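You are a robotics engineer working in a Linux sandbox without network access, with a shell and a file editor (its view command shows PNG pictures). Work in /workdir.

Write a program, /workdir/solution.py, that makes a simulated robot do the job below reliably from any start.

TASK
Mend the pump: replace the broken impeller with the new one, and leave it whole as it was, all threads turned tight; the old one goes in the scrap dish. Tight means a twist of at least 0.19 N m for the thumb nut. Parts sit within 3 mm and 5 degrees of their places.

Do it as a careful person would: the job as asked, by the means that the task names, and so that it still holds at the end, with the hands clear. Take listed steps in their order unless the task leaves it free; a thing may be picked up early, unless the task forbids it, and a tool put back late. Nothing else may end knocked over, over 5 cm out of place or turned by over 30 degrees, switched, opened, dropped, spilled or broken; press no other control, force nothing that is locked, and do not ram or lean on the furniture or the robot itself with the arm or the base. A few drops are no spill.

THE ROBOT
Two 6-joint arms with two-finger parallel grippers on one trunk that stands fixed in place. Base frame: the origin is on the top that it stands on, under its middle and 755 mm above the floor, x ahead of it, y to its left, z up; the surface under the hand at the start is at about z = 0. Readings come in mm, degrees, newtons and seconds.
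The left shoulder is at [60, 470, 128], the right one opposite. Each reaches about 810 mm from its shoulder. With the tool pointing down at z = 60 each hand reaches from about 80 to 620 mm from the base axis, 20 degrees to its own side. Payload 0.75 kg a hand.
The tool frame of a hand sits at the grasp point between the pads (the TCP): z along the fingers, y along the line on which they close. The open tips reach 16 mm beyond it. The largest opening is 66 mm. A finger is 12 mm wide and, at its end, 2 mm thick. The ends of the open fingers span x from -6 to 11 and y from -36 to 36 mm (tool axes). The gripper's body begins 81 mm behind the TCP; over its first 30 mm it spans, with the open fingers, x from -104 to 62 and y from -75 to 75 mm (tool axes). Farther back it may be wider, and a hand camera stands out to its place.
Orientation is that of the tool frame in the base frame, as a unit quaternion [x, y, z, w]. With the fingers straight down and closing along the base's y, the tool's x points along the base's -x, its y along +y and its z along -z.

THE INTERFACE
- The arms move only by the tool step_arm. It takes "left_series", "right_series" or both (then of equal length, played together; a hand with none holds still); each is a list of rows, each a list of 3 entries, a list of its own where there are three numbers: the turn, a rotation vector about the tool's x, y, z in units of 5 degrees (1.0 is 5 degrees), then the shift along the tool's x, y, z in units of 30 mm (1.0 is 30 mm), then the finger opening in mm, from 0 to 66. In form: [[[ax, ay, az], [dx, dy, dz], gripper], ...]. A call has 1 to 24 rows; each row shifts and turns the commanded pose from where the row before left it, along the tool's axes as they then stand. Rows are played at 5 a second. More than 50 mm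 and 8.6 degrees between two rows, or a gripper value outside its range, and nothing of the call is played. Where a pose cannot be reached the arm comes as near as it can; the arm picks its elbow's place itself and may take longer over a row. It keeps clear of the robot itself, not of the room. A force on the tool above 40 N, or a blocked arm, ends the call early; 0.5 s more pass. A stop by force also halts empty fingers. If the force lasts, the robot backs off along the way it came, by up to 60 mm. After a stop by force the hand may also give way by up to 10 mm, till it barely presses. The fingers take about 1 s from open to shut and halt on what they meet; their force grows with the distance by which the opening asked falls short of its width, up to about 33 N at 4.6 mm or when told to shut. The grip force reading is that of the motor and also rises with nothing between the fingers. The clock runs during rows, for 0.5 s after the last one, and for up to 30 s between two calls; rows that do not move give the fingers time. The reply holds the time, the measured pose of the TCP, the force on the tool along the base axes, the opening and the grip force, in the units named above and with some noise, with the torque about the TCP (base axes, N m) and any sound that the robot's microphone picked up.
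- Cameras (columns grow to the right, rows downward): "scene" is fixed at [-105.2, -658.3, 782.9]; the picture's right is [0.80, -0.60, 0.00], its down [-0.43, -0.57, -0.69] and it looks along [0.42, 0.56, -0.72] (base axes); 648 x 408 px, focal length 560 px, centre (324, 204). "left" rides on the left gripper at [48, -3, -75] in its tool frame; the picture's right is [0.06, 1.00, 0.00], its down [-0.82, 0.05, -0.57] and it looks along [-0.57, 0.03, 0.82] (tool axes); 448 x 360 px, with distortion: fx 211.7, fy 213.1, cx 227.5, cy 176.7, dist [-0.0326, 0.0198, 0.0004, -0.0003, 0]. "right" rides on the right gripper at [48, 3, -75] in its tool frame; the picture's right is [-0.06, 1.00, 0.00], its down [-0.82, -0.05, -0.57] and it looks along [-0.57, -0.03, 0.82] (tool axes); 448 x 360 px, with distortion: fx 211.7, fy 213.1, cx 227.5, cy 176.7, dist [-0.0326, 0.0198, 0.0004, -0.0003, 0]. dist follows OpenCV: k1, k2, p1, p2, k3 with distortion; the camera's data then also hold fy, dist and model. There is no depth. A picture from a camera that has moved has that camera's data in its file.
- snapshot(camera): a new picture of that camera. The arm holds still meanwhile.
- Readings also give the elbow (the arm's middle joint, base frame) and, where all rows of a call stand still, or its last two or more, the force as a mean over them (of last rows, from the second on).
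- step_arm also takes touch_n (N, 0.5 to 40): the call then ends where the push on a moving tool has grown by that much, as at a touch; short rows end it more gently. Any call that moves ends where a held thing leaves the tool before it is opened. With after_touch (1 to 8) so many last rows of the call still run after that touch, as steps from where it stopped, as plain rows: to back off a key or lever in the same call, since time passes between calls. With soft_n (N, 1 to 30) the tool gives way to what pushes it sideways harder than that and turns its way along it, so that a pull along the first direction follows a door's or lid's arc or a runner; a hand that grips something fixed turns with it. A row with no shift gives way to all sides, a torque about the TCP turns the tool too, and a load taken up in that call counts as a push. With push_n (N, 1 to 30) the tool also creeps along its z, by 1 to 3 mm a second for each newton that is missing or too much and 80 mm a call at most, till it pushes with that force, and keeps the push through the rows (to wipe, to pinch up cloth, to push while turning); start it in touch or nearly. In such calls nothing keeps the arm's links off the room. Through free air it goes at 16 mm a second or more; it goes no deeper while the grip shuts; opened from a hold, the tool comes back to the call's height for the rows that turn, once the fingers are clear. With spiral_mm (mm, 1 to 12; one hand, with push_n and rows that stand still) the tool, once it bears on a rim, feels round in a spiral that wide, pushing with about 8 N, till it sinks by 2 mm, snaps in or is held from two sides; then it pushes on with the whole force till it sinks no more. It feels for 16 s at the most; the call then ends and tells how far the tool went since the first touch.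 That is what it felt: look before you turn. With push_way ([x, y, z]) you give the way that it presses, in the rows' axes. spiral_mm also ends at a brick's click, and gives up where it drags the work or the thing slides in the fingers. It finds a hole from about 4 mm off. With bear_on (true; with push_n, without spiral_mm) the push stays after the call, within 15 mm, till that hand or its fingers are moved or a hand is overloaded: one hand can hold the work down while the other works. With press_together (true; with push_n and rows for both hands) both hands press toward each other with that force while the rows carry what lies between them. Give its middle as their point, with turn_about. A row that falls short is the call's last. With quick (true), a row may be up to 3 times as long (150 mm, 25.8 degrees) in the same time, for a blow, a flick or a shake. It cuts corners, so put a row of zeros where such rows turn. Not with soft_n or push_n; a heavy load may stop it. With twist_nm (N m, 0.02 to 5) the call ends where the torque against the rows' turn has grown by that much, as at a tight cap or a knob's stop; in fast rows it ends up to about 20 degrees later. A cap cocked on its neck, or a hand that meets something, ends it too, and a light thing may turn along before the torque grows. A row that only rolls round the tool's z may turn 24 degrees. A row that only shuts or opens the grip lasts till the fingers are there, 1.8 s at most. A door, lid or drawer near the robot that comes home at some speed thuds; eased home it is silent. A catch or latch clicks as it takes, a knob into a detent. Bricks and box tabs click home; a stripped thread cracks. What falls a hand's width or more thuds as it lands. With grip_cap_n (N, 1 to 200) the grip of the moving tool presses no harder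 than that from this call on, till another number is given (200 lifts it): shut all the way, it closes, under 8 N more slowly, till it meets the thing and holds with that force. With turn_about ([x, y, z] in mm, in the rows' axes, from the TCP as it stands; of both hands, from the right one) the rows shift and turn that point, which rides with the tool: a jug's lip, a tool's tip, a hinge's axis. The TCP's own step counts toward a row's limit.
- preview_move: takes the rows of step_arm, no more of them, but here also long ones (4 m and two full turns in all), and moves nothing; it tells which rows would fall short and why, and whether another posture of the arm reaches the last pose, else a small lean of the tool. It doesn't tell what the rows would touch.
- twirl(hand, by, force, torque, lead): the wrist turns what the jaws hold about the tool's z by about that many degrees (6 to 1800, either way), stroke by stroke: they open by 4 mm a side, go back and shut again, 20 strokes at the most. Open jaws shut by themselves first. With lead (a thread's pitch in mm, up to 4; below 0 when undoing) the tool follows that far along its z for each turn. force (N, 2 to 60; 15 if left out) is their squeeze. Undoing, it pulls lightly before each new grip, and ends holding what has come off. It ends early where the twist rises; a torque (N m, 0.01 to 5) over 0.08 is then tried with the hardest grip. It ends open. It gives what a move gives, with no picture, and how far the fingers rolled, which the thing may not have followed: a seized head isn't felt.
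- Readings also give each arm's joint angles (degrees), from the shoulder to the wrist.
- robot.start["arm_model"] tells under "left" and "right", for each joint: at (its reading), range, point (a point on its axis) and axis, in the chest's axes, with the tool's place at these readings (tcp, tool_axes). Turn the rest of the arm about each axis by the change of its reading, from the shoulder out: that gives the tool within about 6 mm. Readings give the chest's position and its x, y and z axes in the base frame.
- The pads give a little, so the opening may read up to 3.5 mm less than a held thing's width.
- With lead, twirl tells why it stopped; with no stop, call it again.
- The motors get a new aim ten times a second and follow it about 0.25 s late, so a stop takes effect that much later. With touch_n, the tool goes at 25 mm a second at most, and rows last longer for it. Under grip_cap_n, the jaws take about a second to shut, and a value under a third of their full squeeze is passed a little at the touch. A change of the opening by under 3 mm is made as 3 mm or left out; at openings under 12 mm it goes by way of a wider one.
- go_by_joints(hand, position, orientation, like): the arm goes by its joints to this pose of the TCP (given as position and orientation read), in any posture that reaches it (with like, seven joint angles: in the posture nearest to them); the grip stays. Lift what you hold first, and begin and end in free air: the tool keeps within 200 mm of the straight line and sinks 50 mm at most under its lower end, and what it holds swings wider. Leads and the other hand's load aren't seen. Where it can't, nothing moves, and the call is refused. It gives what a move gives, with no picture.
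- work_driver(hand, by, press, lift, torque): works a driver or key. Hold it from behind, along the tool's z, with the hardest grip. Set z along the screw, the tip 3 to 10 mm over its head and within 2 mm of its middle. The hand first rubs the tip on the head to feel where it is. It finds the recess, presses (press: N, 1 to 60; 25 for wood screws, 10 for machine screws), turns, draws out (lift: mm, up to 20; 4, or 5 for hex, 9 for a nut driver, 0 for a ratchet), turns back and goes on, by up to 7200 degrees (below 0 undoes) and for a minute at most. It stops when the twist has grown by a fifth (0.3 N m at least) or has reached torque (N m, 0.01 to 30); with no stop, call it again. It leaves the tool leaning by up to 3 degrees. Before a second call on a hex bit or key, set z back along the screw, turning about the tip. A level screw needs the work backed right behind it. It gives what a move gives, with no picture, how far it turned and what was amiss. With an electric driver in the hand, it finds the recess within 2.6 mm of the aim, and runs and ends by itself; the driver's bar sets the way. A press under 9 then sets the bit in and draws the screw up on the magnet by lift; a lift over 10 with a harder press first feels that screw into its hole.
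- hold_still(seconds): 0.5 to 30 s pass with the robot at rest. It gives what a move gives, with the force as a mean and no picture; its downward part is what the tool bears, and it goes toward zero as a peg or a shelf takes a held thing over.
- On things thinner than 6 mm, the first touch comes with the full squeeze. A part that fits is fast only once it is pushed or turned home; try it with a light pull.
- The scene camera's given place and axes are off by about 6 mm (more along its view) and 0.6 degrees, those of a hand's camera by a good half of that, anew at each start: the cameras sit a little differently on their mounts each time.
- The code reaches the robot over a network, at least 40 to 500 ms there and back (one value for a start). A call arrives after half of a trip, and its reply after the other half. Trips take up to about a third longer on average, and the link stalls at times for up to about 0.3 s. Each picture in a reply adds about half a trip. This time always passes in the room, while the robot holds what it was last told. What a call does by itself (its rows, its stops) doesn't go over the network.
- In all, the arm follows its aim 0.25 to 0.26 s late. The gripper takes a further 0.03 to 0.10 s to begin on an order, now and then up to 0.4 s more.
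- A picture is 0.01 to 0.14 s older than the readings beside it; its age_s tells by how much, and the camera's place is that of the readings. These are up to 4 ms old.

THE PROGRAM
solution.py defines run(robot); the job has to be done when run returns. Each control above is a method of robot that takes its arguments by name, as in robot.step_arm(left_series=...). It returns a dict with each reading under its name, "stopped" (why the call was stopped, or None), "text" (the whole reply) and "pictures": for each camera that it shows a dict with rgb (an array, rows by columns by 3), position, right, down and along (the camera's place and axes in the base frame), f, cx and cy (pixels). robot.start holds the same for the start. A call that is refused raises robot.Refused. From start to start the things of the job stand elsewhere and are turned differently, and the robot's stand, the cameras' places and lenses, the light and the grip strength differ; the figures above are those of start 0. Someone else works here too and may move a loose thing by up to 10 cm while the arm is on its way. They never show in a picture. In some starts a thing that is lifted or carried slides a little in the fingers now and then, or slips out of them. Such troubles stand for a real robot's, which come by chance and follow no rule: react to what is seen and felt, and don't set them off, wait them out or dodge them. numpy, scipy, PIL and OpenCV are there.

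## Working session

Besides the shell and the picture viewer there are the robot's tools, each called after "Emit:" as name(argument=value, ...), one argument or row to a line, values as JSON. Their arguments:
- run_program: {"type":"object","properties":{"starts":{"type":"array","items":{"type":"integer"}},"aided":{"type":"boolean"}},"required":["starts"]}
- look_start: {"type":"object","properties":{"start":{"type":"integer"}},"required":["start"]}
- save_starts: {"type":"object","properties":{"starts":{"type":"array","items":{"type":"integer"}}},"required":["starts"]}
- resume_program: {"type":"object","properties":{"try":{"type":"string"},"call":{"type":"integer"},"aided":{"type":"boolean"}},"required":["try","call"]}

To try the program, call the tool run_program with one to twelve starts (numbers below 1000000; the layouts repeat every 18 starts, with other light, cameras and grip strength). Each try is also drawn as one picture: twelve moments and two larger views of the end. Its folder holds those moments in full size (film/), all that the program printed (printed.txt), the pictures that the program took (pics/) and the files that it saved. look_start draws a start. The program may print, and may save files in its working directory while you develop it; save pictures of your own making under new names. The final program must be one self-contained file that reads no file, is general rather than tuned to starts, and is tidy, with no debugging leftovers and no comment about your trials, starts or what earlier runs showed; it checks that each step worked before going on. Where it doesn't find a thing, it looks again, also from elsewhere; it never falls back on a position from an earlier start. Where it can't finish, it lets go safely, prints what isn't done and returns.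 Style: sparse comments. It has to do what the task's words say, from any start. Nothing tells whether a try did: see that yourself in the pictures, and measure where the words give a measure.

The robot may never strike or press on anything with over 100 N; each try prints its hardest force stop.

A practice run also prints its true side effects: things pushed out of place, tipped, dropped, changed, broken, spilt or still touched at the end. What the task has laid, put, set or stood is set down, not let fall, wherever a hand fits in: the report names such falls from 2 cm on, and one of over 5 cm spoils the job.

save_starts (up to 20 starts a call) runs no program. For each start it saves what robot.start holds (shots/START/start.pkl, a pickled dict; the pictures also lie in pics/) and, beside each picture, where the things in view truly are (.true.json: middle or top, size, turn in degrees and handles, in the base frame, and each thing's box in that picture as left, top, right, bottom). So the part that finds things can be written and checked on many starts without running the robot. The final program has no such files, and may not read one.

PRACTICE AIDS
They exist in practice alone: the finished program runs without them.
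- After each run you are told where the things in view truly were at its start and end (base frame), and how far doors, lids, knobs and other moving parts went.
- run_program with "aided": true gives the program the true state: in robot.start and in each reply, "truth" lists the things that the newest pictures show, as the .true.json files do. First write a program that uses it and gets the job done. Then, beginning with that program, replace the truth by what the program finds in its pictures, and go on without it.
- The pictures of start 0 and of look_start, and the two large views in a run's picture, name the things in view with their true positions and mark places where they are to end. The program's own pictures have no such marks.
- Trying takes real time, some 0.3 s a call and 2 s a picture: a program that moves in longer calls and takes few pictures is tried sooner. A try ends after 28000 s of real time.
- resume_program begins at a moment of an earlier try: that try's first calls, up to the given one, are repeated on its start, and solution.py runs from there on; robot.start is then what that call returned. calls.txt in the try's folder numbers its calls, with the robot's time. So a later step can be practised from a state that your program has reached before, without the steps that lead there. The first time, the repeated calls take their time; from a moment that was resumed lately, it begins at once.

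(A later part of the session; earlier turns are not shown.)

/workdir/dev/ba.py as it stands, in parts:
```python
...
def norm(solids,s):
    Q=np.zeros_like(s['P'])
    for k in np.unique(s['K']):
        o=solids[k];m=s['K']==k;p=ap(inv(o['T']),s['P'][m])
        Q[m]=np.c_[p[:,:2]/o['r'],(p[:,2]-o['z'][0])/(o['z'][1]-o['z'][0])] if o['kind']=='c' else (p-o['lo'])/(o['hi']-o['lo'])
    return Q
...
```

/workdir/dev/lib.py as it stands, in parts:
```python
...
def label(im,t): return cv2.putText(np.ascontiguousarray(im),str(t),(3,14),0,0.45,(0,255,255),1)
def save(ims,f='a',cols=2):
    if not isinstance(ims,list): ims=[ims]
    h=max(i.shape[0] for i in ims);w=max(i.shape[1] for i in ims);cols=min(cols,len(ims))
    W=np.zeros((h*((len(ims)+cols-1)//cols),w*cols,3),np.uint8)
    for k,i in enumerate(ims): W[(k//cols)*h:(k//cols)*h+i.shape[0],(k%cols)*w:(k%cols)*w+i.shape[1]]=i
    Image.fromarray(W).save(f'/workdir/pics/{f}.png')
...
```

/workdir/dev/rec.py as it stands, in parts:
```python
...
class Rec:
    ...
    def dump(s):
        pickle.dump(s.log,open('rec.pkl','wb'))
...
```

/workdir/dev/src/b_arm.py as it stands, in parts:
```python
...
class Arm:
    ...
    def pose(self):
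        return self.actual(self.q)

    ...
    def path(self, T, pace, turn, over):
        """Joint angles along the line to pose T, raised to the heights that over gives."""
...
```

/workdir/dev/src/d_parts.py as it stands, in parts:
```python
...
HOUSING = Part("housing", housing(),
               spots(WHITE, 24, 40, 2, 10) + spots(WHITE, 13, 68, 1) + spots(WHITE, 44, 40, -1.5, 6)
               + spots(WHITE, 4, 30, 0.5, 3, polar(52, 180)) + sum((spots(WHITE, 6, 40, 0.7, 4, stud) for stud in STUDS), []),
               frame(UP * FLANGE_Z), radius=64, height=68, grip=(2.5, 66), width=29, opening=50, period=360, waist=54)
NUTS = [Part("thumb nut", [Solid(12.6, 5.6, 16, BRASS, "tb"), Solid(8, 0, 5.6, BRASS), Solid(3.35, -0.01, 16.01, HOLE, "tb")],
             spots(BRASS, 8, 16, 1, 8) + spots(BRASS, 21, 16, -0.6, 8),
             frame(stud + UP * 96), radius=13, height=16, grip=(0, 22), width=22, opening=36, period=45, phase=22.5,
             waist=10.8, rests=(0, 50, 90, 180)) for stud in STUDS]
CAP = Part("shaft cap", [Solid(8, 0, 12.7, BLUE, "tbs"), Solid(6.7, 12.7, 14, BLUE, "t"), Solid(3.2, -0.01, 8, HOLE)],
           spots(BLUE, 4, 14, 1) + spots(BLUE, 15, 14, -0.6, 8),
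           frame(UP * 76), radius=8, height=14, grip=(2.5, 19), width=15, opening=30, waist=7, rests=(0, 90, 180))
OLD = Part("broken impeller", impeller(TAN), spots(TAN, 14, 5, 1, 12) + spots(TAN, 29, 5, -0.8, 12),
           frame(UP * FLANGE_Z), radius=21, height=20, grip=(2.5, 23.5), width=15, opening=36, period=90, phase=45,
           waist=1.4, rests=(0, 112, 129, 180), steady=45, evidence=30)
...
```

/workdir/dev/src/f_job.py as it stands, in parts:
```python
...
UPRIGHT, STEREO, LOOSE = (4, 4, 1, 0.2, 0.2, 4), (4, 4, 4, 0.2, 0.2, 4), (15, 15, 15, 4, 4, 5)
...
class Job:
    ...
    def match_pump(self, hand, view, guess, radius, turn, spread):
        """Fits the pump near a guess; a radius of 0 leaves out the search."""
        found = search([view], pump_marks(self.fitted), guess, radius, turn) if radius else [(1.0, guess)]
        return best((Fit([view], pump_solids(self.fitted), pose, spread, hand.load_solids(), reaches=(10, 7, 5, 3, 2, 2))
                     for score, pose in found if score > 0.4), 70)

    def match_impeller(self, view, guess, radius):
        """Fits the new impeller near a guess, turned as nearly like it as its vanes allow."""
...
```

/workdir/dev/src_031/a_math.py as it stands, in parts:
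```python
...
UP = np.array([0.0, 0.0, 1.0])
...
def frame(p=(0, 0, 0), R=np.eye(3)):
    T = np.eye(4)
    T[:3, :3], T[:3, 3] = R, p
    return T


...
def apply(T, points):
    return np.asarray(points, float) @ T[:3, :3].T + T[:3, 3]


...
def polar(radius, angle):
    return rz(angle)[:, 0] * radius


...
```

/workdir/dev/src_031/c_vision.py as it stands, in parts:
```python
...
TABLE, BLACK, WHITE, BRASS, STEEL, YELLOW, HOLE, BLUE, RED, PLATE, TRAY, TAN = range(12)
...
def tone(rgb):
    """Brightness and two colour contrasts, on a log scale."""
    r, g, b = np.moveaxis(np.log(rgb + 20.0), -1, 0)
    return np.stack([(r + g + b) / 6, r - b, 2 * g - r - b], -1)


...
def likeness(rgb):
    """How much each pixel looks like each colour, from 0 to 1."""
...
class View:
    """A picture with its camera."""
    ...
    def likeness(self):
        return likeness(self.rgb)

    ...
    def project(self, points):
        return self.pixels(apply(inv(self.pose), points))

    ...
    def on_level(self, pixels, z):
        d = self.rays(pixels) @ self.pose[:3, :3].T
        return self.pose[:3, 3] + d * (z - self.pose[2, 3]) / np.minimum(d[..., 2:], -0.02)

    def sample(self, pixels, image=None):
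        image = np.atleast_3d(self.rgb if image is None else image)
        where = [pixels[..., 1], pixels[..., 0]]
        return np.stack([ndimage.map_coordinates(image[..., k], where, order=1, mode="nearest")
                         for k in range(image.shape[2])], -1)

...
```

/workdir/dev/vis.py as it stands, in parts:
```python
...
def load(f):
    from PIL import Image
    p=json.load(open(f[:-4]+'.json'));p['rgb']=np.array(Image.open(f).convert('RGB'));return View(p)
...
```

View /workdir/pics/a.png

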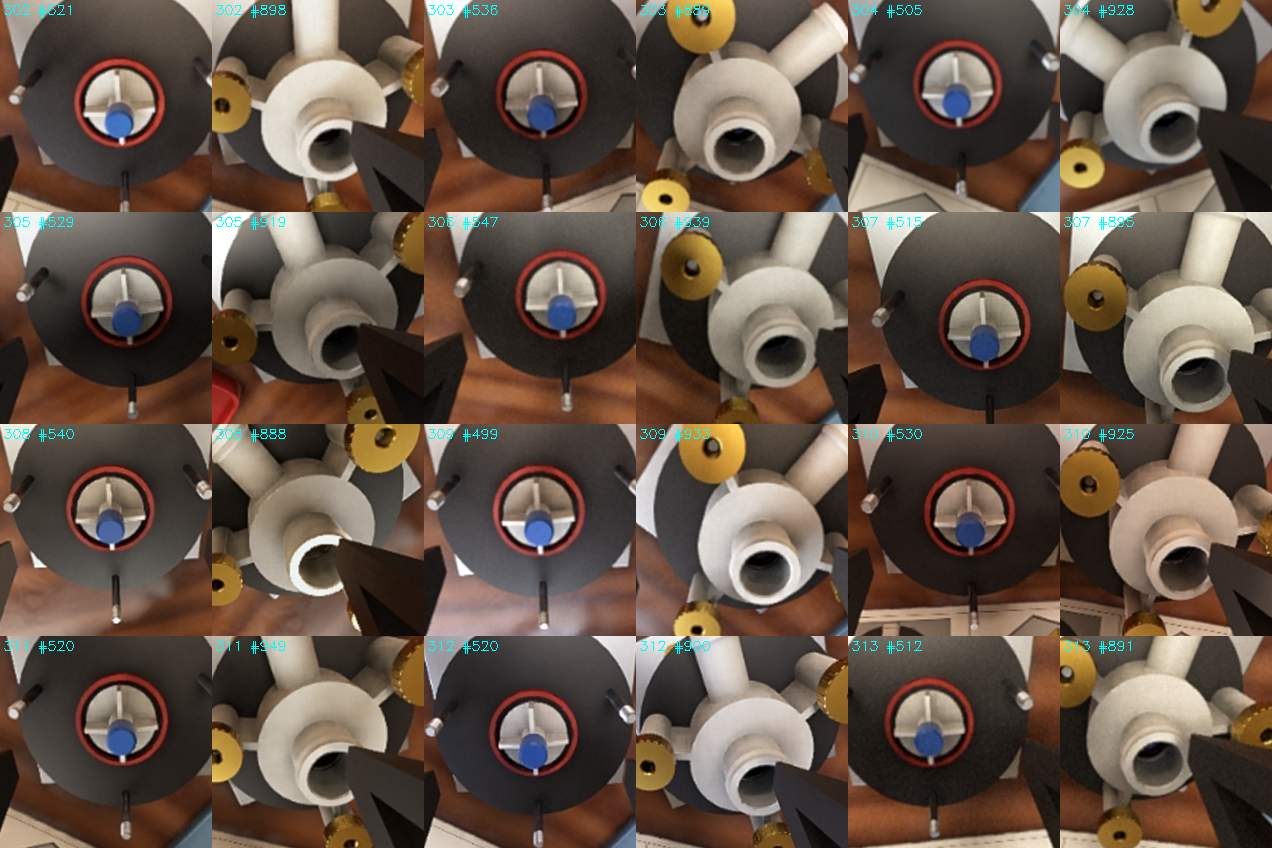

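View /workdir/runs/031_start305/film.png

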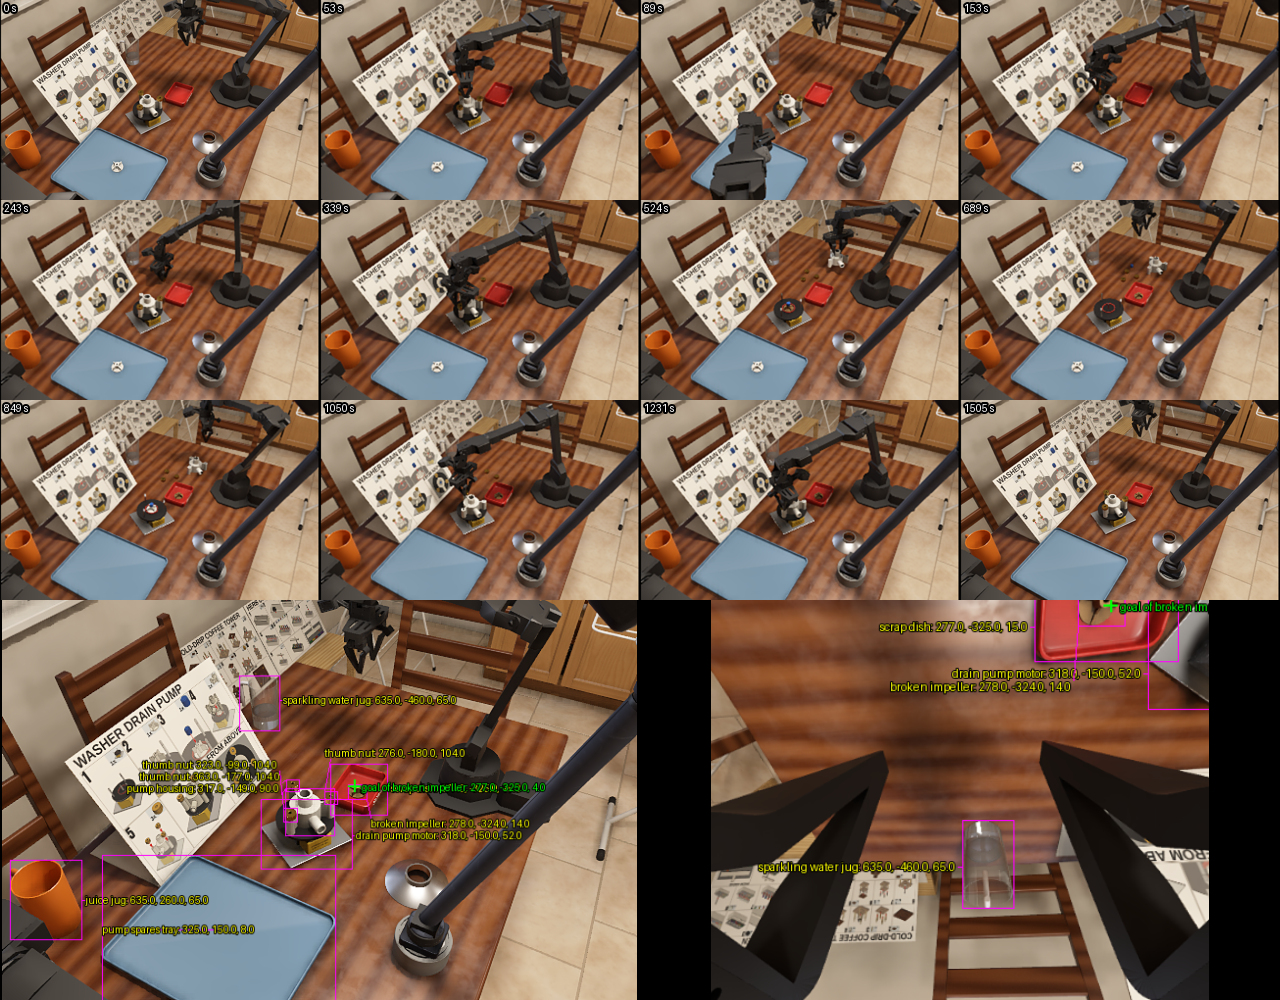

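Emit:
run_program(
  starts=[314,315,316,317,318,319,332,333,334,335,336,337],
)

```text
start 314: the program ran to its end; ended at 1519 s after 762 calls; force stops 0; side effects: none; picture: runs/032_start314/film.png
truly, at the start (base frame, mm): drain pump motor middle [311.0, -109.0, 52.0], turned -131.0 degrees; new impeller middle [250.0, 99.0, 16.0], turned -12.0 degrees; pump housing middle [310.0, -108.0, 90.0], turned -131.0 degrees; thumb nut middle [350.0, -144.0, 104.0], turned -131.0 degrees; thumb nut middle [326.0, -59.0, 104.0], turned -131.0 degrees; thumb nut middle [263.0, -130.0, 104.0], turned -131.0 degrees; pump scrap top [218.0, -338.0, 4.0], turned -99.0 degrees; scrap dish middle [218.0, -338.0, 15.0], turned -99.0 degrees; drain pump leaflet middle [545.0, -100.0, 133.0], turned -90.0 degrees; sparkling water jug middle [585.0, -460.0, 65.0], turned 0.0 degrees; juice jug middle [585.0, 260.0, 65.0], turned 0.0 degrees
truly, at the end (base frame, mm): drain pump motor middle [312.0, -108.0, 52.0], turned -131.0 degrees; new impeller middle [313.0, -108.0, 66.0], turned 48.0 degrees; pump housing middle [285.0, -523.0, 34.0], turned -122.0 degrees; shaft cap middle [312.0, -108.0, 83.0], turned 26.0 degrees; thumb nut middle [355.0, -304.0, 8.0], turned -105.0 degrees; thumb nut middle [384.0, -359.0, 8.0], turned -115.0 degrees; thumb nut middle [340.0, -408.0, 8.0], turned -122.0 degrees; broken impeller middle [220.0, -339.0, 14.0], turned 175.0 degrees; pump scrap top [218.0, -338.0, 4.0], turned -99.0 degrees; sparkling water jug middle [585.0, -460.0, 65.0], turned 0.0 degrees; scrap dish middle [218.0, -338.0, 15.0], turned -99.0 degrees; juice jug middle [585.0, 260.0, 65.0], turned 0.0 degrees; pump spares tray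 middle [275.0, 150.0, 8.0], turned -90.0 degrees
Trouble: the housing can't be found
Trouble: the housing can't be found
Trouble: the housing can't be found
Trouble: the housing can't be found
Trouble: the housing can't be found
Not done: fit the housing; turn a thumb nut tight; turn a thumb nut tight; turn a thumb nut tight; check the work

start 315: the program ran to its end; ended at 1833 s after 914 calls; force stops 0; side effects: none; picture: runs/032_start315/film.png
truly, at the start (base frame, mm): drain pump motor middle [345.0, -124.0, 52.0], turned -40.0 degrees; new impeller middle [295.0, 135.0, 16.0], turned -178.0 degrees; pump housing middle [344.0, -126.0, 90.0], turned -40.0 degrees; thumb nut middle [379.0, -85.0, 104.0], turned -40.0 degrees; thumb nut middle [295.0, -110.0, 104.0], turned -40.0 degrees; thumb nut middle [367.0, -171.0, 104.0], turned -40.0 degrees; pump scrap top [254.0, -317.0, 4.0], turned -106.0 degrees; juice jug middle [635.0, 260.0, 65.0], turned 0.0 degrees; scrap dish middle [254.0, -317.0, 15.0], turned -106.0 degrees; pump spares tray middle [324.0, 146.0, 8.0], turned -90.0 degrees; large fountain tier middle [60.0, -140.0, 16.0], turned -81.0 degrees
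truly, at the end (base frame, mm): drain pump motor middle [346.0, -130.0, 52.0], turned -41.0 degrees; new impeller middle [346.0, -130.0, 66.0], turned 139.0 degrees; pump housing middle [345.0, -131.0, 90.0], turned -41.0 degrees; thumb nut middle [380.0, -91.0, 104.0], turned 99.0 degrees; thumb nut middle [296.0, -116.0, 104.0], turned 65.0 degrees; thumb nut middle [367.0, -178.0, 104.0], turned 87.0 degrees; broken impeller middle [254.0, -316.0, 14.0], turned -98.0 degrees; pump scrap top [254.0, -317.0, 4.0], turned -106.0 degrees; scrap dish middle [254.0, -317.0, 15.0], turned -106.0 degrees; sparkling water jug middle [619.0, -511.0, 65.0], turned 0.0 degrees; juice jug middle [635.0, 260.0, 65.0], turned 0.0 degrees; pump spares tray middle [324.0, 146.0, 8.0], turned -90.0 degrees
Trouble: the housing couldn't be gripped
Trouble: the thumb nut couldn't be gripped
A thumb nut is tight at 0.34 N m.
A thumb nut is tight at 0.29 N m.
A thumb nut is tight at 0.31 N m.
The pump is mended.

start 316: the program ran to its end; ended at 1468 s after 848 calls; force stops 0; side effects: none; picture: runs/032_start316/film.png
truly, at the start (base frame, mm): drain pump motor middle [334.0, -107.0, 52.0], turned -80.0 degrees; new impeller middle [243.0, 151.0, 16.0], turned 32.0 degrees; pump housing middle [332.0, -108.0, 90.0], turned -80.0 degrees; thumb nut middle [385.0, -98.0, 104.0], turned -80.0 degrees; thumb nut middle [304.0, -65.0, 104.0], turned -80.0 degrees; thumb nut middle [320.0, -157.0, 104.0], turned -80.0 degrees; pump scrap top [196.0, -339.0, 4.0], turned -71.0 degrees; scrap dish middle [196.0, -339.0, 15.0], turned -71.0 degrees; sparkling water jug middle [585.0, -460.0, 65.0], turned 0.0 degrees; juice jug middle [585.0, 260.0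, 65.0], turned 0.0 degrees; drain pump leaflet middle [545.0, -100.0, 133.0], turned -90.0 degrees; pump spares tray middle [275.0, 150.0, 8.0], turned -90.0 degrees
truly, at the end (base frame, mm): drain pump motor middle [333.0, -119.0, 52.0], turned -80.0 degrees; new impeller middle [333.0, -119.0, 66.0], turned -81.0 degrees; pump housing middle [331.0, -120.0, 90.0], turned -81.0 degrees; shaft cap middle [333.0, -119.0, 83.0], turned -21.0 degrees; thumb nut middle [384.0, -110.0, 104.0], turned 49.0 degrees; thumb nut middle [304.0, -76.0, 104.0], turned 56.0 degrees; thumb nut middle [319.0, -169.0, 104.0], turned 46.0 degrees; broken impeller middle [197.0, -338.0, 14.0], turned -91.0 degrees; pump scrap top [196.0, -339.0, 4.0], turned -71.0 degrees; sparkling water jug middle [585.0, -460.0, 65.0], turned 0.0 degrees; scrap dish middle [196.0, -339.0, 15.0], turned -71.0 degrees; juice jug middle [585.0, 260.0, 65.0], turned 0.0 degrees; pump spares tray middle [275.0, 150.0, 8.0], turned -90.0 degrees
A thumb nut is tight at 0.31 N m.
A thumb nut is tight at 0.37 N m.
A thumb nut is tight at 0.39 N m.
The pump is mended.

start 317: the program ran to its end; ended at 1558 s after 870 calls; force stops 0; side effects: none; picture: runs/032_start317/film.png
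truly, at the start (base frame, mm): drain pump motor middle [375.0, -140.0, 52.0], turned -66.0 degrees; new impeller middle [286.0, 102.0, 16.0], turned -36.0 degrees; pump housing middle [373.0, -141.0, 90.0], turned -66.0 degrees; thumb nut middle [422.0, -119.0, 104.0], turned -66.0 degrees; thumb nut middle [336.0, -106.0, 104.0], turned -66.0 degrees; thumb nut middle [373.0, -192.0, 104.0], turned -66.0 degrees; pump scrap top [227.0, -334.0, 4.0], turned -92.0 degrees; scrap dish middle [227.0, -334.0, 15.0], turned -92.0 degrees; juice jug middle [635.0, 260.0, 65.0], turned 0.0 degrees; sparkling water jug middle [635.0, -460.0, 65.0], turned 0.0 degrees; drain pump leaflet middle [595.0, -100.0, 133.0], turned -90.0 degrees; pump spares tray middle [325.0, 150.0, 8.0], turned -90.0 degrees; large fountain tier middle [60.0, -140.0, 16.0], turned -81.0 degrees
truly, at the end (base frame, mm): drain pump motor middle [368.0, -152.0, 52.0], turned -65.0 degrees; new impeller middle [368.0, -152.0, 66.0], turned -153.0 degrees; pump housing middle [367.0, -153.0, 90.0], turned -65.0 degrees; thumb nut middle [415.0, -129.0, 104.0], turned 42.0 degrees; thumb nut middle [328.0, -119.0, 104.0], turned 60.0 degrees; thumb nut middle [369.0, -204.0, 104.0], turned 42.0 degrees; broken impeller middle [229.0, -334.0, 14.0], turned -98.0 degrees; pump scrap top [227.0, -334.0, 4.0], turned -92.0 degrees; scrap dish middle [227.0, -334.0, 15.0], turned -92.0 degrees; sparkling water jug middle [635.0, -460.0, 65.0], turned 0.0 degrees; juice jug middle [635.0, 260.0, 65.0], turned 0.0 degrees; pump spares tray middle [325.0, 150.0, 8.0], turned -90.0 degrees
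Trouble: the shaft cap couldn't be gripped
A thumb nut is tight at 0.33 N m.
A thumb nut is tight at 0.31 N m.
A thumb nut is tight at 0.31 N m.
The pump is mended.

start 318: the program ran to its end; ended at 1489 s after 919 calls; force stops 0; side effects: none; picture: runs/032_start318/film.png
truly, at the start (base frame, mm): drain pump motor middle [336.0, -141.0, 52.0], turned -58.0 degrees; new impeller middle [233.0, 132.0, 16.0], turned -14.0 degrees; pump housing middle [334.0, -142.0, 90.0], turned -58.0 degrees; thumb nut middle [380.0, -113.0, 104.0], turned -58.0 degrees; thumb nut middle [292.0, -113.0, 104.0], turned -58.0 degrees; thumb nut middle [342.0, -192.0, 104.0], turned -58.0 degrees; pump scrap top [210.0, -331.0, 4.0], turned -98.0 degrees; scrap dish middle [210.0, -331.0, 15.0], turned -98.0 degrees; juice jug middle [585.0, 260.0, 65.0], turned 0.0 degrees; sparkling water jug middle [585.0, -460.0, 65.0], turned 0.0 degrees; drain pump leaflet middle [545.0, -100.0, 133.0], turned -90.0 degrees; pump spares tray middle [275.0, 150.0, 8.0], turned -90.0 degrees; large fountain tier middle [10.0, -140.0, 16.0], turned -81.0 degrees
truly, at the end (base frame, mm): drain pump motor middle [335.0, -141.0, 52.0], turned -59.0 degrees; new impeller middle [335.0, -141.0, 66.0], turned -59.0 degrees; pump housing middle [333.0, -142.0, 90.0], turned -58.0 degrees; thumb nut middle [379.0, -114.0, 104.0], turned -20.0 degrees; thumb nut middle [291.0, -112.0, 104.0], turned 2.0 degrees; thumb nut middle [340.0, -193.0, 104.0], turned 131.0 degrees; broken impeller middle [217.0, -328.0, 14.0], turned -96.0 degrees; pump scrap top [210.0, -331.0, 4.0], turned -98.0 degrees; sparkling water jug middle [585.0, -460.0, 65.0], turned 0.0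 degrees; scrap dish middle [210.0, -331.0, 15.0], turned -98.0 degrees; juice jug middle [585.0, 260.0, 65.0], turned 0.0 degrees; pump spares tray middle [275.0, 150.0, 8.0], turned -90.0 degrees
Trouble: the thumb nut slipped out
A thumb nut is tight at 0.31 N m.
A thumb nut is tight at 0.30 N m.
A thumb nut is tight at 0.33 N m.
The pump is mended.

start 319: the program ran to its end; ended at 1519 s after 869 calls; force stops 0; side effects: none; picture: runs/032_start319/film.png
truly, at the start (base frame, mm): drain pump motor middle [276.0, -110.0, 52.0], turned -126.0 degrees; new impeller middle [275.0, 110.0, 16.0], turned -90.0 degrees; pump housing middle [274.0, -109.0, 90.0], turned -126.0 degrees; thumb nut middle [318.0, -141.0, 104.0], turned -126.0 degrees; thumb nut middle [286.0, -59.0, 104.0], turned -126.0 degrees; thumb nut middle [230.0, -135.0, 104.0], turned -126.0 degrees; pump scrap top [245.0, -338.0, 4.0], turned -88.0 degrees; scrap dish middle [245.0, -338.0, 15.0], turned -88.0 degrees; juice jug middle [635.0, 260.0, 65.0], turned 0.0 degrees; sparkling water jug middle [635.0, -460.0, 65.0], turned 0.0 degrees; pump spares tray middle [325.0, 150.0, 8.0], turned -90.0 degrees
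truly, at the end (base frame, mm): drain pump motor middle [282.0, -108.0, 52.0], turned -124.0 degrees; new impeller middle [282.0, -108.0, 66.0], turned -34.0 degrees; pump housing middle [279.0, -107.0, 90.0], turned -123.0 degrees; thumb nut middle [325.0, -137.0, 104.0], turned 6.0 degrees; thumb nut middle [289.0, -57.0, 104.0], turned 10.0 degrees; thumb nut middle [237.0, -135.0, 104.0], turned 16.0 degrees; broken impeller middle [246.0, -340.0, 14.0], turned 170.0 degrees; pump scrap top [245.0, -338.0, 4.0], turned -88.0 degrees; scrap dish middle [245.0, -338.0, 15.0], turned -88.0 degrees; sparkling water jug middle [635.0, -460.0, 65.0], turned 0.0 degrees; pump spares tray middle [325.0, 150.0, 8.0], turned -90.0 degrees
A thumb nut is tight at 0.32 N m.
A thumb nut is tight at 0.29 N m.
A thumb nut is tight at 0.33 N m.
The pump is mended.

start 332: the program ran to its end; ended at 1718 s after 845 calls; force stops 0; side effects: none; picture: runs/032_start332/film.png
truly, at the start (base frame, mm): drain pump motor middle [311.0, -109.0, 52.0], turned -131.0 degrees; new impeller middle [250.0, 99.0, 16.0], turned -12.0 degrees; pump housing middle [310.0, -108.0, 90.0], turned -131.0 degrees; thumb nut middle [350.0, -144.0, 104.0], turned -131.0 degrees; thumb nut middle [326.0, -59.0, 104.0], turned -131.0 degrees; thumb nut middle [263.0, -130.0, 104.0], turned -131.0 degrees; pump scrap top [218.0, -338.0, 4.0], turned -99.0 degrees; scrap dish middle [218.0, -338.0, 15.0], turned -99.0 degrees; drain pump leaflet middle [545.0, -100.0, 133.0], turned -90.0 degrees; sparkling water jug middle [585.0, -460.0, 65.0], turned 0.0 degrees; juice jug middle [585.0, 260.0, 65.0], turned 0.0 degrees
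truly, at the end (base frame, mm): drain pump motor middle [309.0, -111.0, 52.0], turned -131.0 degrees; new impeller middle [309.0, -111.0, 66.0], turned 49.0 degrees; pump housing middle [334.0, -394.0, 34.0], turned -121.0 degrees; shaft cap middle [309.0, -111.0, 83.0], turned 27.0 degrees; thumb nut middle [349.0, -303.0, 8.0], turned -103.0 degrees; thumb nut middle [387.0, -357.0, 8.0], turned -114.0 degrees; thumb nut middle [343.0, -402.0, 8.0], turned -162.0 degrees; broken impeller middle [218.0, -337.0, 14.0], turned 175.0 degrees; pump scrap top [218.0, -338.0, 4.0], turned -99.0 degrees; sparkling water jug middle [585.0, -460.0, 65.0], turned 0.0 degrees; scrap dish middle [218.0, -338.0, 15.0], turned -99.0 degrees; juice jug middle [585.0, 260.0, 65.0], turned 0.0 degrees; pump spares tray middle [275.0, 150.0, 8.0], turned -90.0 degrees
Trouble: the housing slipped out
Trouble: the housing can't be found
Trouble: the housing can't be found
Trouble: the housing can't be found
Trouble: the housing can't be found
Not done: fit the housing; turn a thumb nut tight; turn a thumb nut tight; turn a thumb nut tight; check the work

start 333: the program ran to its end; ended at 1546 s after 845 calls; force stops 0; side effects: none; picture: runs/032_start333/film.png
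truly, at the start (base frame, mm): drain pump motor middle [345.0, -124.0, 52.0], turned -40.0 degrees; new impeller middle [295.0, 135.0, 16.0], turned -178.0 degrees; pump housing middle [344.0, -126.0, 90.0], turned -40.0 degrees; thumb nut middle [379.0, -85.0, 104.0], turned -40.0 degrees; thumb nut middle [295.0, -110.0, 104.0], turned -40.0 degrees; thumb nut middle [367.0, -171.0, 104.0], turned -40.0 degrees; pump scrap top [254.0, -317.0, 4.0], turned -106.0 degrees; scrap dish middle [254.0, -317.0, 15.0], turned -106.0 degrees; sparkling water jug middle [619.0, -511.0, 65.0], turned 0.0 degrees; juice jug middle [635.0, 260.0, 65.0], turned 0.0 degrees; drain pump leaflet middle [595.0, -100.0, 133.0], turned -90.0 degrees; pump spares tray middle [324.0, 146.0, 8.0], turned -90.0 degrees
truly, at the end (base frame, mm): drain pump motor middle [341.0, -128.0, 52.0], turned -40.0 degrees; new impeller middle [340.0, -128.0, 66.0], turned 141.0 degrees; pump housing middle [339.0, -129.0, 90.0], turned -40.0 degrees; thumb nut middle [374.0, -88.0, 104.0], turned 95.0 degrees; thumb nut middle [291.0, -115.0, 104.0], turned 102.0 degrees; thumb nut middle [363.0, -175.0, 104.0], turned -8.0 degrees; broken impeller middle [254.0, -314.0, 14.0], turned -7.0 degrees; pump scrap top [254.0, -317.0, 4.0], turned -106.0 degrees; scrap dish middle [254.0, -317.0, 15.0], turned -106.0 degrees; sparkling water jug middle [619.0, -511.0, 65.0], turned 0.0 degrees; juice jug middle [635.0, 260.0, 65.0], turned 0.0 degrees; pump spares tray middle [324.0, 146.0, 8.0], turned -90.0 degrees
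A thumb nut is tight at 0.31 N m.
A thumb nut is tight at 0.31 N m.
A thumb nut is tight at 0.29 N m.
The pump is mended.

start 334: the program ran to its end; ended at 1308 s after 817 calls; force stops 1, the hardest at 46 N; side effects: none; picture: runs/032_start334/film.png
truly, at the start (base frame, mm): drain pump motor middle [334.0, -107.0, 52.0], turned -80.0 degrees; new impeller middle [243.0, 151.0, 16.0], turned 32.0 degrees; pump housing middle [332.0, -108.0, 90.0], turned -80.0 degrees; thumb nut middle [385.0, -98.0, 104.0], turned -80.0 degrees; thumb nut middle [304.0, -65.0, 104.0], turned -80.0 degrees; thumb nut middle [320.0, -157.0, 104.0], turned -80.0 degrees; pump scrap top [196.0, -339.0, 4.0], turned -71.0 degrees; scrap dish middle [196.0, -339.0, 15.0], turned -71.0 degrees; drain pump leaflet middle [545.0, -100.0, 133.0], turned -90.0 degrees; sparkling water jug middle [585.0, -460.0, 65.0], turned 0.0 degrees; juice jug middle [585.0, 260.0, 65.0], turned 0.0 degrees; large fountain tier middle [10.0, -140.0, 16.0], turned -81.0 degrees
truly, at the end (base frame, mm): drain pump motor middle [337.0, -109.0, 52.0], turned -79.0 degrees; new impeller middle [338.0, -110.0, 66.0], turned -78.0 degrees; pump housing middle [335.0, -111.0, 90.0], turned -79.0 degrees; shaft cap middle [337.0, -109.0, 83.0], turned 4.0 degrees; thumb nut middle [388.0, -99.0, 104.0], turned 46.0 degrees; thumb nut middle [307.0, -68.0, 104.0], turned 58.0 degrees; thumb nut middle [325.0, -160.0, 104.0], turned 52.0 degrees; broken impeller middle [198.0, -337.0, 14.0], turned -91.0 degrees; pump scrap top [196.0, -339.0, 4.0], turned -71.0 degrees; sparkling water jug middle [585.0, -460.0, 65.0], turned 0.0 degrees; scrap dish middle [196.0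, -339.0, 15.0], turned -71.0 degrees; juice jug middle [585.0, 260.0, 65.0], turned 0.0 degrees; pump spares tray middle [275.0, 150.0, 8.0], turned -90.0 degrees
A thumb nut is tight at 0.35 N m.
A thumb nut is tight at 0.39 N m.
A thumb nut is tight at 0.35 N m.
The pump is mended.

start 335: the program ran to its end; ended at 1658 s after 852 calls; force stops 0; side effects: none; picture: runs/032_start335/film.png
truly, at the start (base frame, mm): drain pump motor middle [375.0, -140.0, 52.0], turned -66.0 degrees; new impeller middle [286.0, 102.0, 16.0], turned -36.0 degrees; pump housing middle [373.0, -141.0, 90.0], turned -66.0 degrees; thumb nut middle [422.0, -119.0, 104.0], turned -66.0 degrees; thumb nut middle [336.0, -106.0, 104.0], turned -66.0 degrees; thumb nut middle [373.0, -192.0, 104.0], turned -66.0 degrees; pump scrap top [227.0, -334.0, 4.0], turned -92.0 degrees; sparkling water jug middle [635.0, -460.0, 65.0], turned 0.0 degrees; scrap dish middle [227.0, -334.0, 15.0], turned -92.0 degrees; juice jug middle [635.0, 260.0, 65.0], turned 0.0 degrees; pump spares tray middle [325.0, 150.0, 8.0], turned -90.0 degrees; drain pump leaflet middle [595.0, -100.0, 133.0], turned -90.0 degrees
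truly, at the end (base frame, mm): drain pump motor middle [385.0, -141.0, 52.0], turned -63.0 degrees; new impeller middle [385.0, -141.0, 66.0], turned -154.0 degrees; pump housing middle [383.0, -141.0, 90.0], turned -63.0 degrees; thumb nut middle [431.0, -117.0, 104.0], turned 38.0 degrees; thumb nut middle [344.0, -109.0, 104.0], turned 53.0 degrees; thumb nut middle [386.0, -193.0, 104.0], turned -57.0 degrees; broken impeller middle [228.0, -332.0, 14.0], turned -97.0 degrees; pump scrap top [227.0, -334.0, 4.0], turned -92.0 degrees; scrap dish middle [227.0, -334.0, 15.0], turned -92.0 degrees; sparkling water jug middle [635.0, -460.0, 65.0], turned 0.0 degrees; juice jug middle [635.0, 260.0, 65.0], turned 0.0 degrees; pump spares tray middle [325.0, 150.0, 8.0], turned -90.0 degrees
A thumb nut is tight at 0.31 N m.
A thumb nut is tight at 0.33 N m.
A thumb nut is tight at 0.29 N m.
The pump is mended.

start 336: the program ran to its end; ended at 1410 s after 829 calls; force stops 0; side effects: none; picture: runs/032_start336/film.png
truly, at the start (base frame, mm): drain pump motor middle [336.0, -141.0, 52.0], turned -58.0 degrees; new impeller middle [233.0, 132.0, 16.0], turned -14.0 degrees; pump housing middle [334.0, -142.0, 90.0], turned -58.0 degrees; thumb nut middle [380.0, -113.0, 104.0], turned -58.0 degrees; thumb nut middle [292.0, -113.0, 104.0], turned -58.0 degrees; thumb nut middle [342.0, -192.0, 104.0], turned -58.0 degrees; pump scrap top [210.0, -331.0, 4.0], turned -98.0 degrees; juice jug middle [585.0, 260.0, 65.0], turned 0.0 degrees; sparkling water jug middle [585.0, -460.0, 65.0], turned 0.0 degrees; scrap dish middle [210.0, -331.0, 15.0], turned -98.0 degrees; pump spares tray middle [275.0, 150.0, 8.0], turned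 -90.0 degrees
truly, at the end (base frame, mm): drain pump motor middle [340.0, -141.0, 52.0], turned -56.0 degrees; new impeller middle [340.0, -141.0, 66.0], turned -57.0 degrees; pump housing middle [338.0, -142.0, 90.0], turned -56.0 degrees; thumb nut middle [383.0, -112.0, 104.0], turned 48.0 degrees; thumb nut middle [295.0, -114.0, 104.0], turned 54.0 degrees; thumb nut middle [348.0, -192.0, 104.0], turned 43.0 degrees; broken impeller middle [213.0, -330.0, 14.0], turned -94.0 degrees; pump scrap top [210.0, -331.0, 4.0], turned -98.0 degrees; sparkling water jug middle [585.0, -460.0, 65.0], turned 0.0 degrees; scrap dish middle [210.0, -331.0, 15.0], turned -98.0 degrees; juice jug middle [585.0, 260.0, 65.0], turned 0.0 degrees; pump spares tray middle [275.0, 150.0, 8.0], turned -90.0 degrees
A thumb nut is tight at 0.31 N m.
A thumb nut is tight at 0.37 N m.
A thumb nut is tight at 0.33 N m.
The pump is mended.

start 337: the program ran to its end; ended at 1772 s after 850 calls; force stops 0; side effects: none; picture: runs/032_start337/film.png
truly, at the start (base frame, mm): drain pump motor middle [276.0, -110.0, 52.0], turned -126.0 degrees; new impeller middle [275.0, 110.0, 16.0], turned -90.0 degrees; pump housing middle [275.0, -109.0, 90.0], turned -126.0 degrees; thumb nut middle [318.0, -141.0, 104.0], turned -126.0 degrees; thumb nut middle [286.0, -59.0, 104.0], turned -126.0 degrees; thumb nut middle [231.0, -135.0, 104.0], turned -126.0 degrees; pump scrap top [245.0, -338.0, 4.0], turned -88.0 degrees; scrap dish middle [245.0, -338.0, 15.0], turned -88.0 degrees; sparkling water jug middle [635.0, -460.0, 65.0], turned 0.0 degrees; juice jug middle [635.0, 260.0, 65.0], turned 0.0 degrees; pump spares tray middle [325.0, 150.0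, 8.0], turned -90.0 degrees
truly, at the end (base frame, mm): drain pump motor middle [273.0, -117.0, 52.0], turned -126.0 degrees; new impeller middle [273.0, -117.0, 66.0], turned -36.0 degrees; pump housing middle [272.0, -116.0, 90.0], turned -126.0 degrees; thumb nut middle [315.0, -148.0, 104.0], turned 5.0 degrees; thumb nut middle [284.0, -66.0, 104.0], turned 17.0 degrees; thumb nut middle [228.0, -142.0, 104.0], turned 17.0 degrees; broken impeller middle [245.0, -337.0, 14.0], turned 170.0 degrees; pump scrap top [245.0, -338.0, 4.0], turned -88.0 degrees; scrap dish middle [245.0, -338.0, 15.0], turned -88.0 degrees; sparkling water jug middle [635.0, -460.0, 65.0], turned 0.0 degrees; pump spares tray middle [325.0, 150.0, 8.0], turned -90.0 degrees; juice jug middle [635.0, 260.0, 65.0], turned 0.0 degrees
A thumb nut is tight at 0.30 N m.
A thumb nut is tight at 0.28 N m.
A thumb nut is tight at 0.31 N m.
The pump is mended.
```

```bash
cd /workdir/dev; cat > t58.py <<'E'
from lib import *
import json
def pics(run):
    out={}
    for f in glob.glob(f'/workdir/runs/{run}/pics/*_right.png'):
        d=json.load(open(f[:-4]+'.json')); d['rgb']=np.array(Image.open(f).convert('RGB')); out[int(os.path.basename(f).split('_')[0])]=View(d)
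    return dict(sorted(out.items()))
if __name__=='__main__':
    ims=[]
    for run,p in (('032_start314',(285,-523)),('032_start332',(334,-394))):
        P=pics(run); ns=[n for n,v in P.items() if n>450 and np.linalg.norm(v.pose[:2,3]-p)<110 and v.pose[2,3]>230]
        print(run,ns[:24])
        for n in ns[:3]: ims.append(label(P[n].rgb.astype(np.uint8),f'{run[-3:]} {n}'))
        for n in ns[:3]: ims.append(np.dstack([P[n].likeness[WHITE]*255]*3).astype(np.uint8))
    save([cv2.resize(i,None,fx=.85,fy=.85) for i in ims],cols=3)
E
python3 t58.py
```

```text
032_start314 [511, 514, 516, 518, 522, 524, 526, 528, 531, 536, 538, 546, 548, 556, 574, 577, 579, 582, 585, 587, 589, 591, 594, 599]
032_start332 [524, 527, 546, 548, 555, 557, 616, 618, 639, 641, 649, 651, 710, 712, 733, 735, 742, 744, 801, 803, 824, 826, 833, 835]
```

View /workdir/pics/a.png

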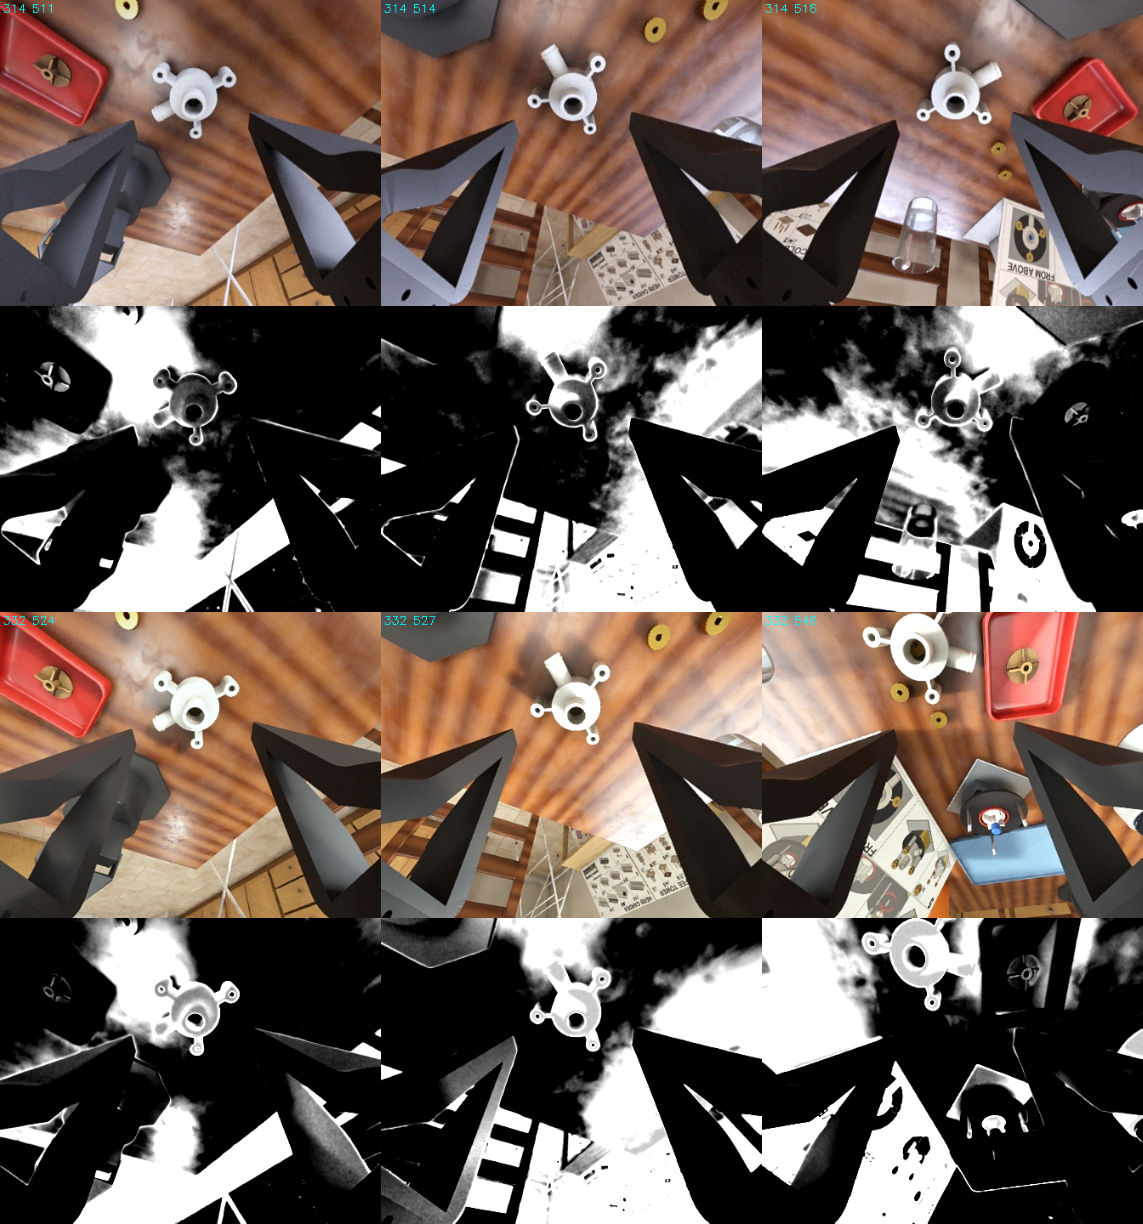

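```bash
cd /workdir/dev; cat > t59.py <<'E'
from lib import *
import json
from multiprocessing import Pool
def load(f):
    d=json.load(open(f[:-4]+'.json')); d['rgb']=np.array(Image.open(f).convert('RGB')); v=View(d); return v
def files(run,side): return sorted(glob.glob(f'{run}/pics/*_{side}.png'),key=lambda f:int(os.path.basename(f).split('_')[0]))
class H:
    load_solids=lambda s:[]
def one(run):
    J=Job.__new__(Job); J.fitted=[OLD,CAP,HOUSING,*NUTS]; hs=[];wood=[];tray=[]
    for f in files(run,'right')[6:13:2]:
        v=load(f); fit=J.match_pump(H(),v,frame(v.on_level([224,110],0)),150,180,LOOSE)
        T=tone(v.rgb)[:140]
        wood.append(T[v.likeness[TABLE][:140]>.9]); tray.append(T[(T[...,1]<-.12)&(T[...,0]>2.3)])
        if fit:
            P=apply(fit.pose,[polar(26,a)+UP*96 for a in range(0,360,10)]); hs.append(tone(v.sample(v.project(P))))
    im=[];tr=[];wl=[]
    for f in files(run,'left')[5:10:2]:
        v=load(f); fit=J.match_impeller(v,frame(v.on_level([224,110],6)),100); T=tone(v.rgb)[:140]; wl.append(T[v.likeness[TABLE][:140]>.9])
        if fit:
            im.append(tone(v.sample(v.project(apply(fit.pose,[polar(16,a)+UP*2.7 for a in range(5,360,10)])))))
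            tr.append(tone(v.sample(v.project(apply(fit.pose,[polar(32,a) for a in range(5,360,10)])))))
    m=lambda a:np.median(np.vstack(a),0) if len(a) and len(np.vstack(a)) else np.full(3,np.nan)
    return run[-3:],m(hs),m(wood),m(tray),m(im),m(tr),m(wl),len(hs),len(im)
if __name__=='__main__':
    runs=sorted(glob.glob('/workdir/runs/028_*')+glob.glob('/workdir/runs/03[12]_*'))
    R=Pool(2).map(one,runs); pickle.dump(R,open('t59.pkl','wb'))
    print('run | R: housing L,w,g | wood w,g | tray w,g || L: imp w,g | tray w,g | wood w,g')
    for r in sorted(R,key=lambda r:r[1][1]): print(r[0],r[1],r[2][1:],r[3][1:],'||',r[4][1:],r[5][1:],r[6][1:],r[7],r[8])
E
OMP_NUM_THREADS=1 python3 t59.py 2>&1 | sed 's/0\././g; s/  */ /g'
```

```text
run | R: housing L,w,g | wood w,g | tray w,g || L: imp w,g | tray w,g | wood w,g
314 [ 2.58 .02 -.04] [ .63 -.15] [-.38 .01] || [ .07 -.01] [-.32 .01] [ .48 -.13] 4 3
332 [2.8 .02 .04] [ .64 -.06] [-.31 .11] || [.08 .02] [-.27 .06] [ .62 -.07] 4 3
210 [ 2.72 .04 -.03] [ .64 -.15] [-.33 -. ] || [ .04 -.06] [-.32 -.05] [ .54 -.17] 4 3
312 [ 2.62 .04 -.03] [ .64 -.15] [-.36 .01] || [.04 . ] [-.35 .02] [ .46 -.11] 4 3
203 [ 2.6 .05 -.01] [ .62 -.12] [-.32 .04] || [.07 .01] [-.28 .03] [ .55 -.1 ] 4 3
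200 [2.61 .05 . ] [ .68 -.11] [-.29 .05] || [.11 .01] [-.28 .03] [ .63 -.09] 4 3
201 [2.77 .06 .02] [ .67 -.1 ] [-.32 .05] || [ .1 -.01] [-.28 . ] [ .81 -.09] 4 3
309 [ 2.7 .07 -.01] [ .67 -.13] [-.27 .01] || [ .06 -.02] [-.29 -.02] [ .68 -.14] 4 3
304 [2.59 .07 .03] [ .62 -.1 ] [-.31 .07] || [.12 .01] [-.25 .02] [ .64 -.12] 4 3
211 [2.63 .07 .05] [ .67 -.07] [-.37 .07] || [ .3 -.02] [-.09 -.01] [ .62 -.13] 4 3
316 [2.64 .08 .05] [ .65 -.07] [-.3 .07] || [.2 .02] [-.15 .02] [ .72 -.1 ] 4 3
302 [2.72 .08 .02] [ .77 -.07] [-.24 .06] || [.16 .04] [-.15 .05] [ .83 -.07] 4 3
206 [ 2.57 .09 -.04] [ .68 -.16] [-.29 -. ] || [ .09 -.03] [-.28 -.02] [ .55 -.14] 4 3
204 [2.62 .09 . ] [ .7 -.12] [-.3 .05] || [.1 .01] [-.3 .02] [ .56 -.11] 4 3
202 [2.63 .11 .01] [ .66 -.12] [-.27 .05] || [ .15 -.02] [-.23 -. ] [ .66 -.14] 4 3
333 [2.76 .13 .02] [ .75 -.09] [-.25 .05] || [ .13 -.01] [-.23 .01] [ .68 -.1 ] 4 3
209 [ 2.69 .13 -. ] [ .7 -.13] [-.29 .04] || [.17 . ] [-.2 .01] [ .65 -.11] 4 3
317 [2.67 .13 .02] [ .71 -.1 ] [-.27 .06] || [.09 .05] [-.29 .06] [ .54 -.07] 4 3
307 [2.61 .13 .06] [ .71 -.06] [-.26 .11] || [.17 .04] [-.2 .05] [ .69 -.06] 4 3
305 [2.55 .14 .04] [ .72 -.08] [-.31 .08] || [.18 .03] [-.22 .03] [ .63 -.11] 4 3
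311 [2.61 .14 .03] [ .73 -.09] [-.26 .07] || [.16 .02] [-.21 .04] [ .7 -.1] 4 3
318 [ 2.67 .14 -.04] [ .71 -.15] [-.29 -. ] || [ .06 -.01] [-.34 .01] [ .63 -.14] 4 3
334 [2.67 .14 .03] [ .71 -.09] [-.28 .08] || [.06 .02] [-.28 .03] [ .6 -.11] 4 3
306 [2.57 .14 .04] [ .74 -.07] [-.3 .09] || [.18 .03] [-.2 .04] [ .68 -.1 ] 4 3
319 [2.55 .14 .02] [ .69 -.11] [-.24 .06] || [ .18 -.02] [-.18 -.01] [ .65 -.13] 4 3
337 [2.59 .15 .04] [ .74 -.07] [-.26 .08] || [.12 .05] [-.25 .07] [ .5 -.05] 4 3
205 [ 2.56 .15 -.01] [ .74 -.1 ] [-.19 .06] || [.12 .02] [-.19 .02] [ .76 -.09] 4 3
308 [2.61 .15 .04] [ .7 -.09] [-.24 .07] || [.21 .04] [-.13 .04] [ .75 -.09] 4 3
303 [2.59 .16 .02] [ .69 -.11] [-.27 .04] || [.23 .01] [-.17 .02] [ .63 -.11] 4 3
336 [2.57 .16 .02] [ .73 -.09] [-.23 .06] || [.14 .05] [-.23 .06] [ .61 -.07] 4 3
207 [2.58 .17 . ] [ .71 -.13] [-.28 .04] || [.2 . ] [-.18 .02] [ .68 -.11] 4 3
208 [2.5 .17 . ] [ .69 -.12] [-.25 .05] || [.17 .01] [-.2 .02] [ .7 -.13] 4 3
313 [2.51 .19 .04] [ .73 -.08] [-.24 .08] || [.2 .02] [-.18 .03] [ .71 -.1 ] 4 3
315 [2.62 .19 .04] [ .76 -.08] [-.23 .08] || [.18 .04] [-.19 .05] [ .74 -.07] 4 3
335 [ 2.62 .22 -.04] [ .74 -.16] [-.17 -.02] || [ .17 -.02] [-.2 -.01] [ .55 -.13] 4 3
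310 [ 2.53 .26 -.02] [ .62 -.12] [-.16 . ] || [ .23 -. ] [-.15 .01] [ .67 -.13] 4 3
```

```bash
cd /workdir/dev; ./mk.sh 12; cp ../solution.py dbg_031.py; grep -n "def may_lie" -A3 src/f_job.py
```

```text
383:    def may_lie(self, hand, part, pose):
384-        taken = any(other is not part and distance(pose, at) < 15 for other, at in self.lying.items())
385-        return not taken and (hand.on_floor(pose) or self.in_dish(pose) or distance(pose, self.pump) < 110)
386-
```

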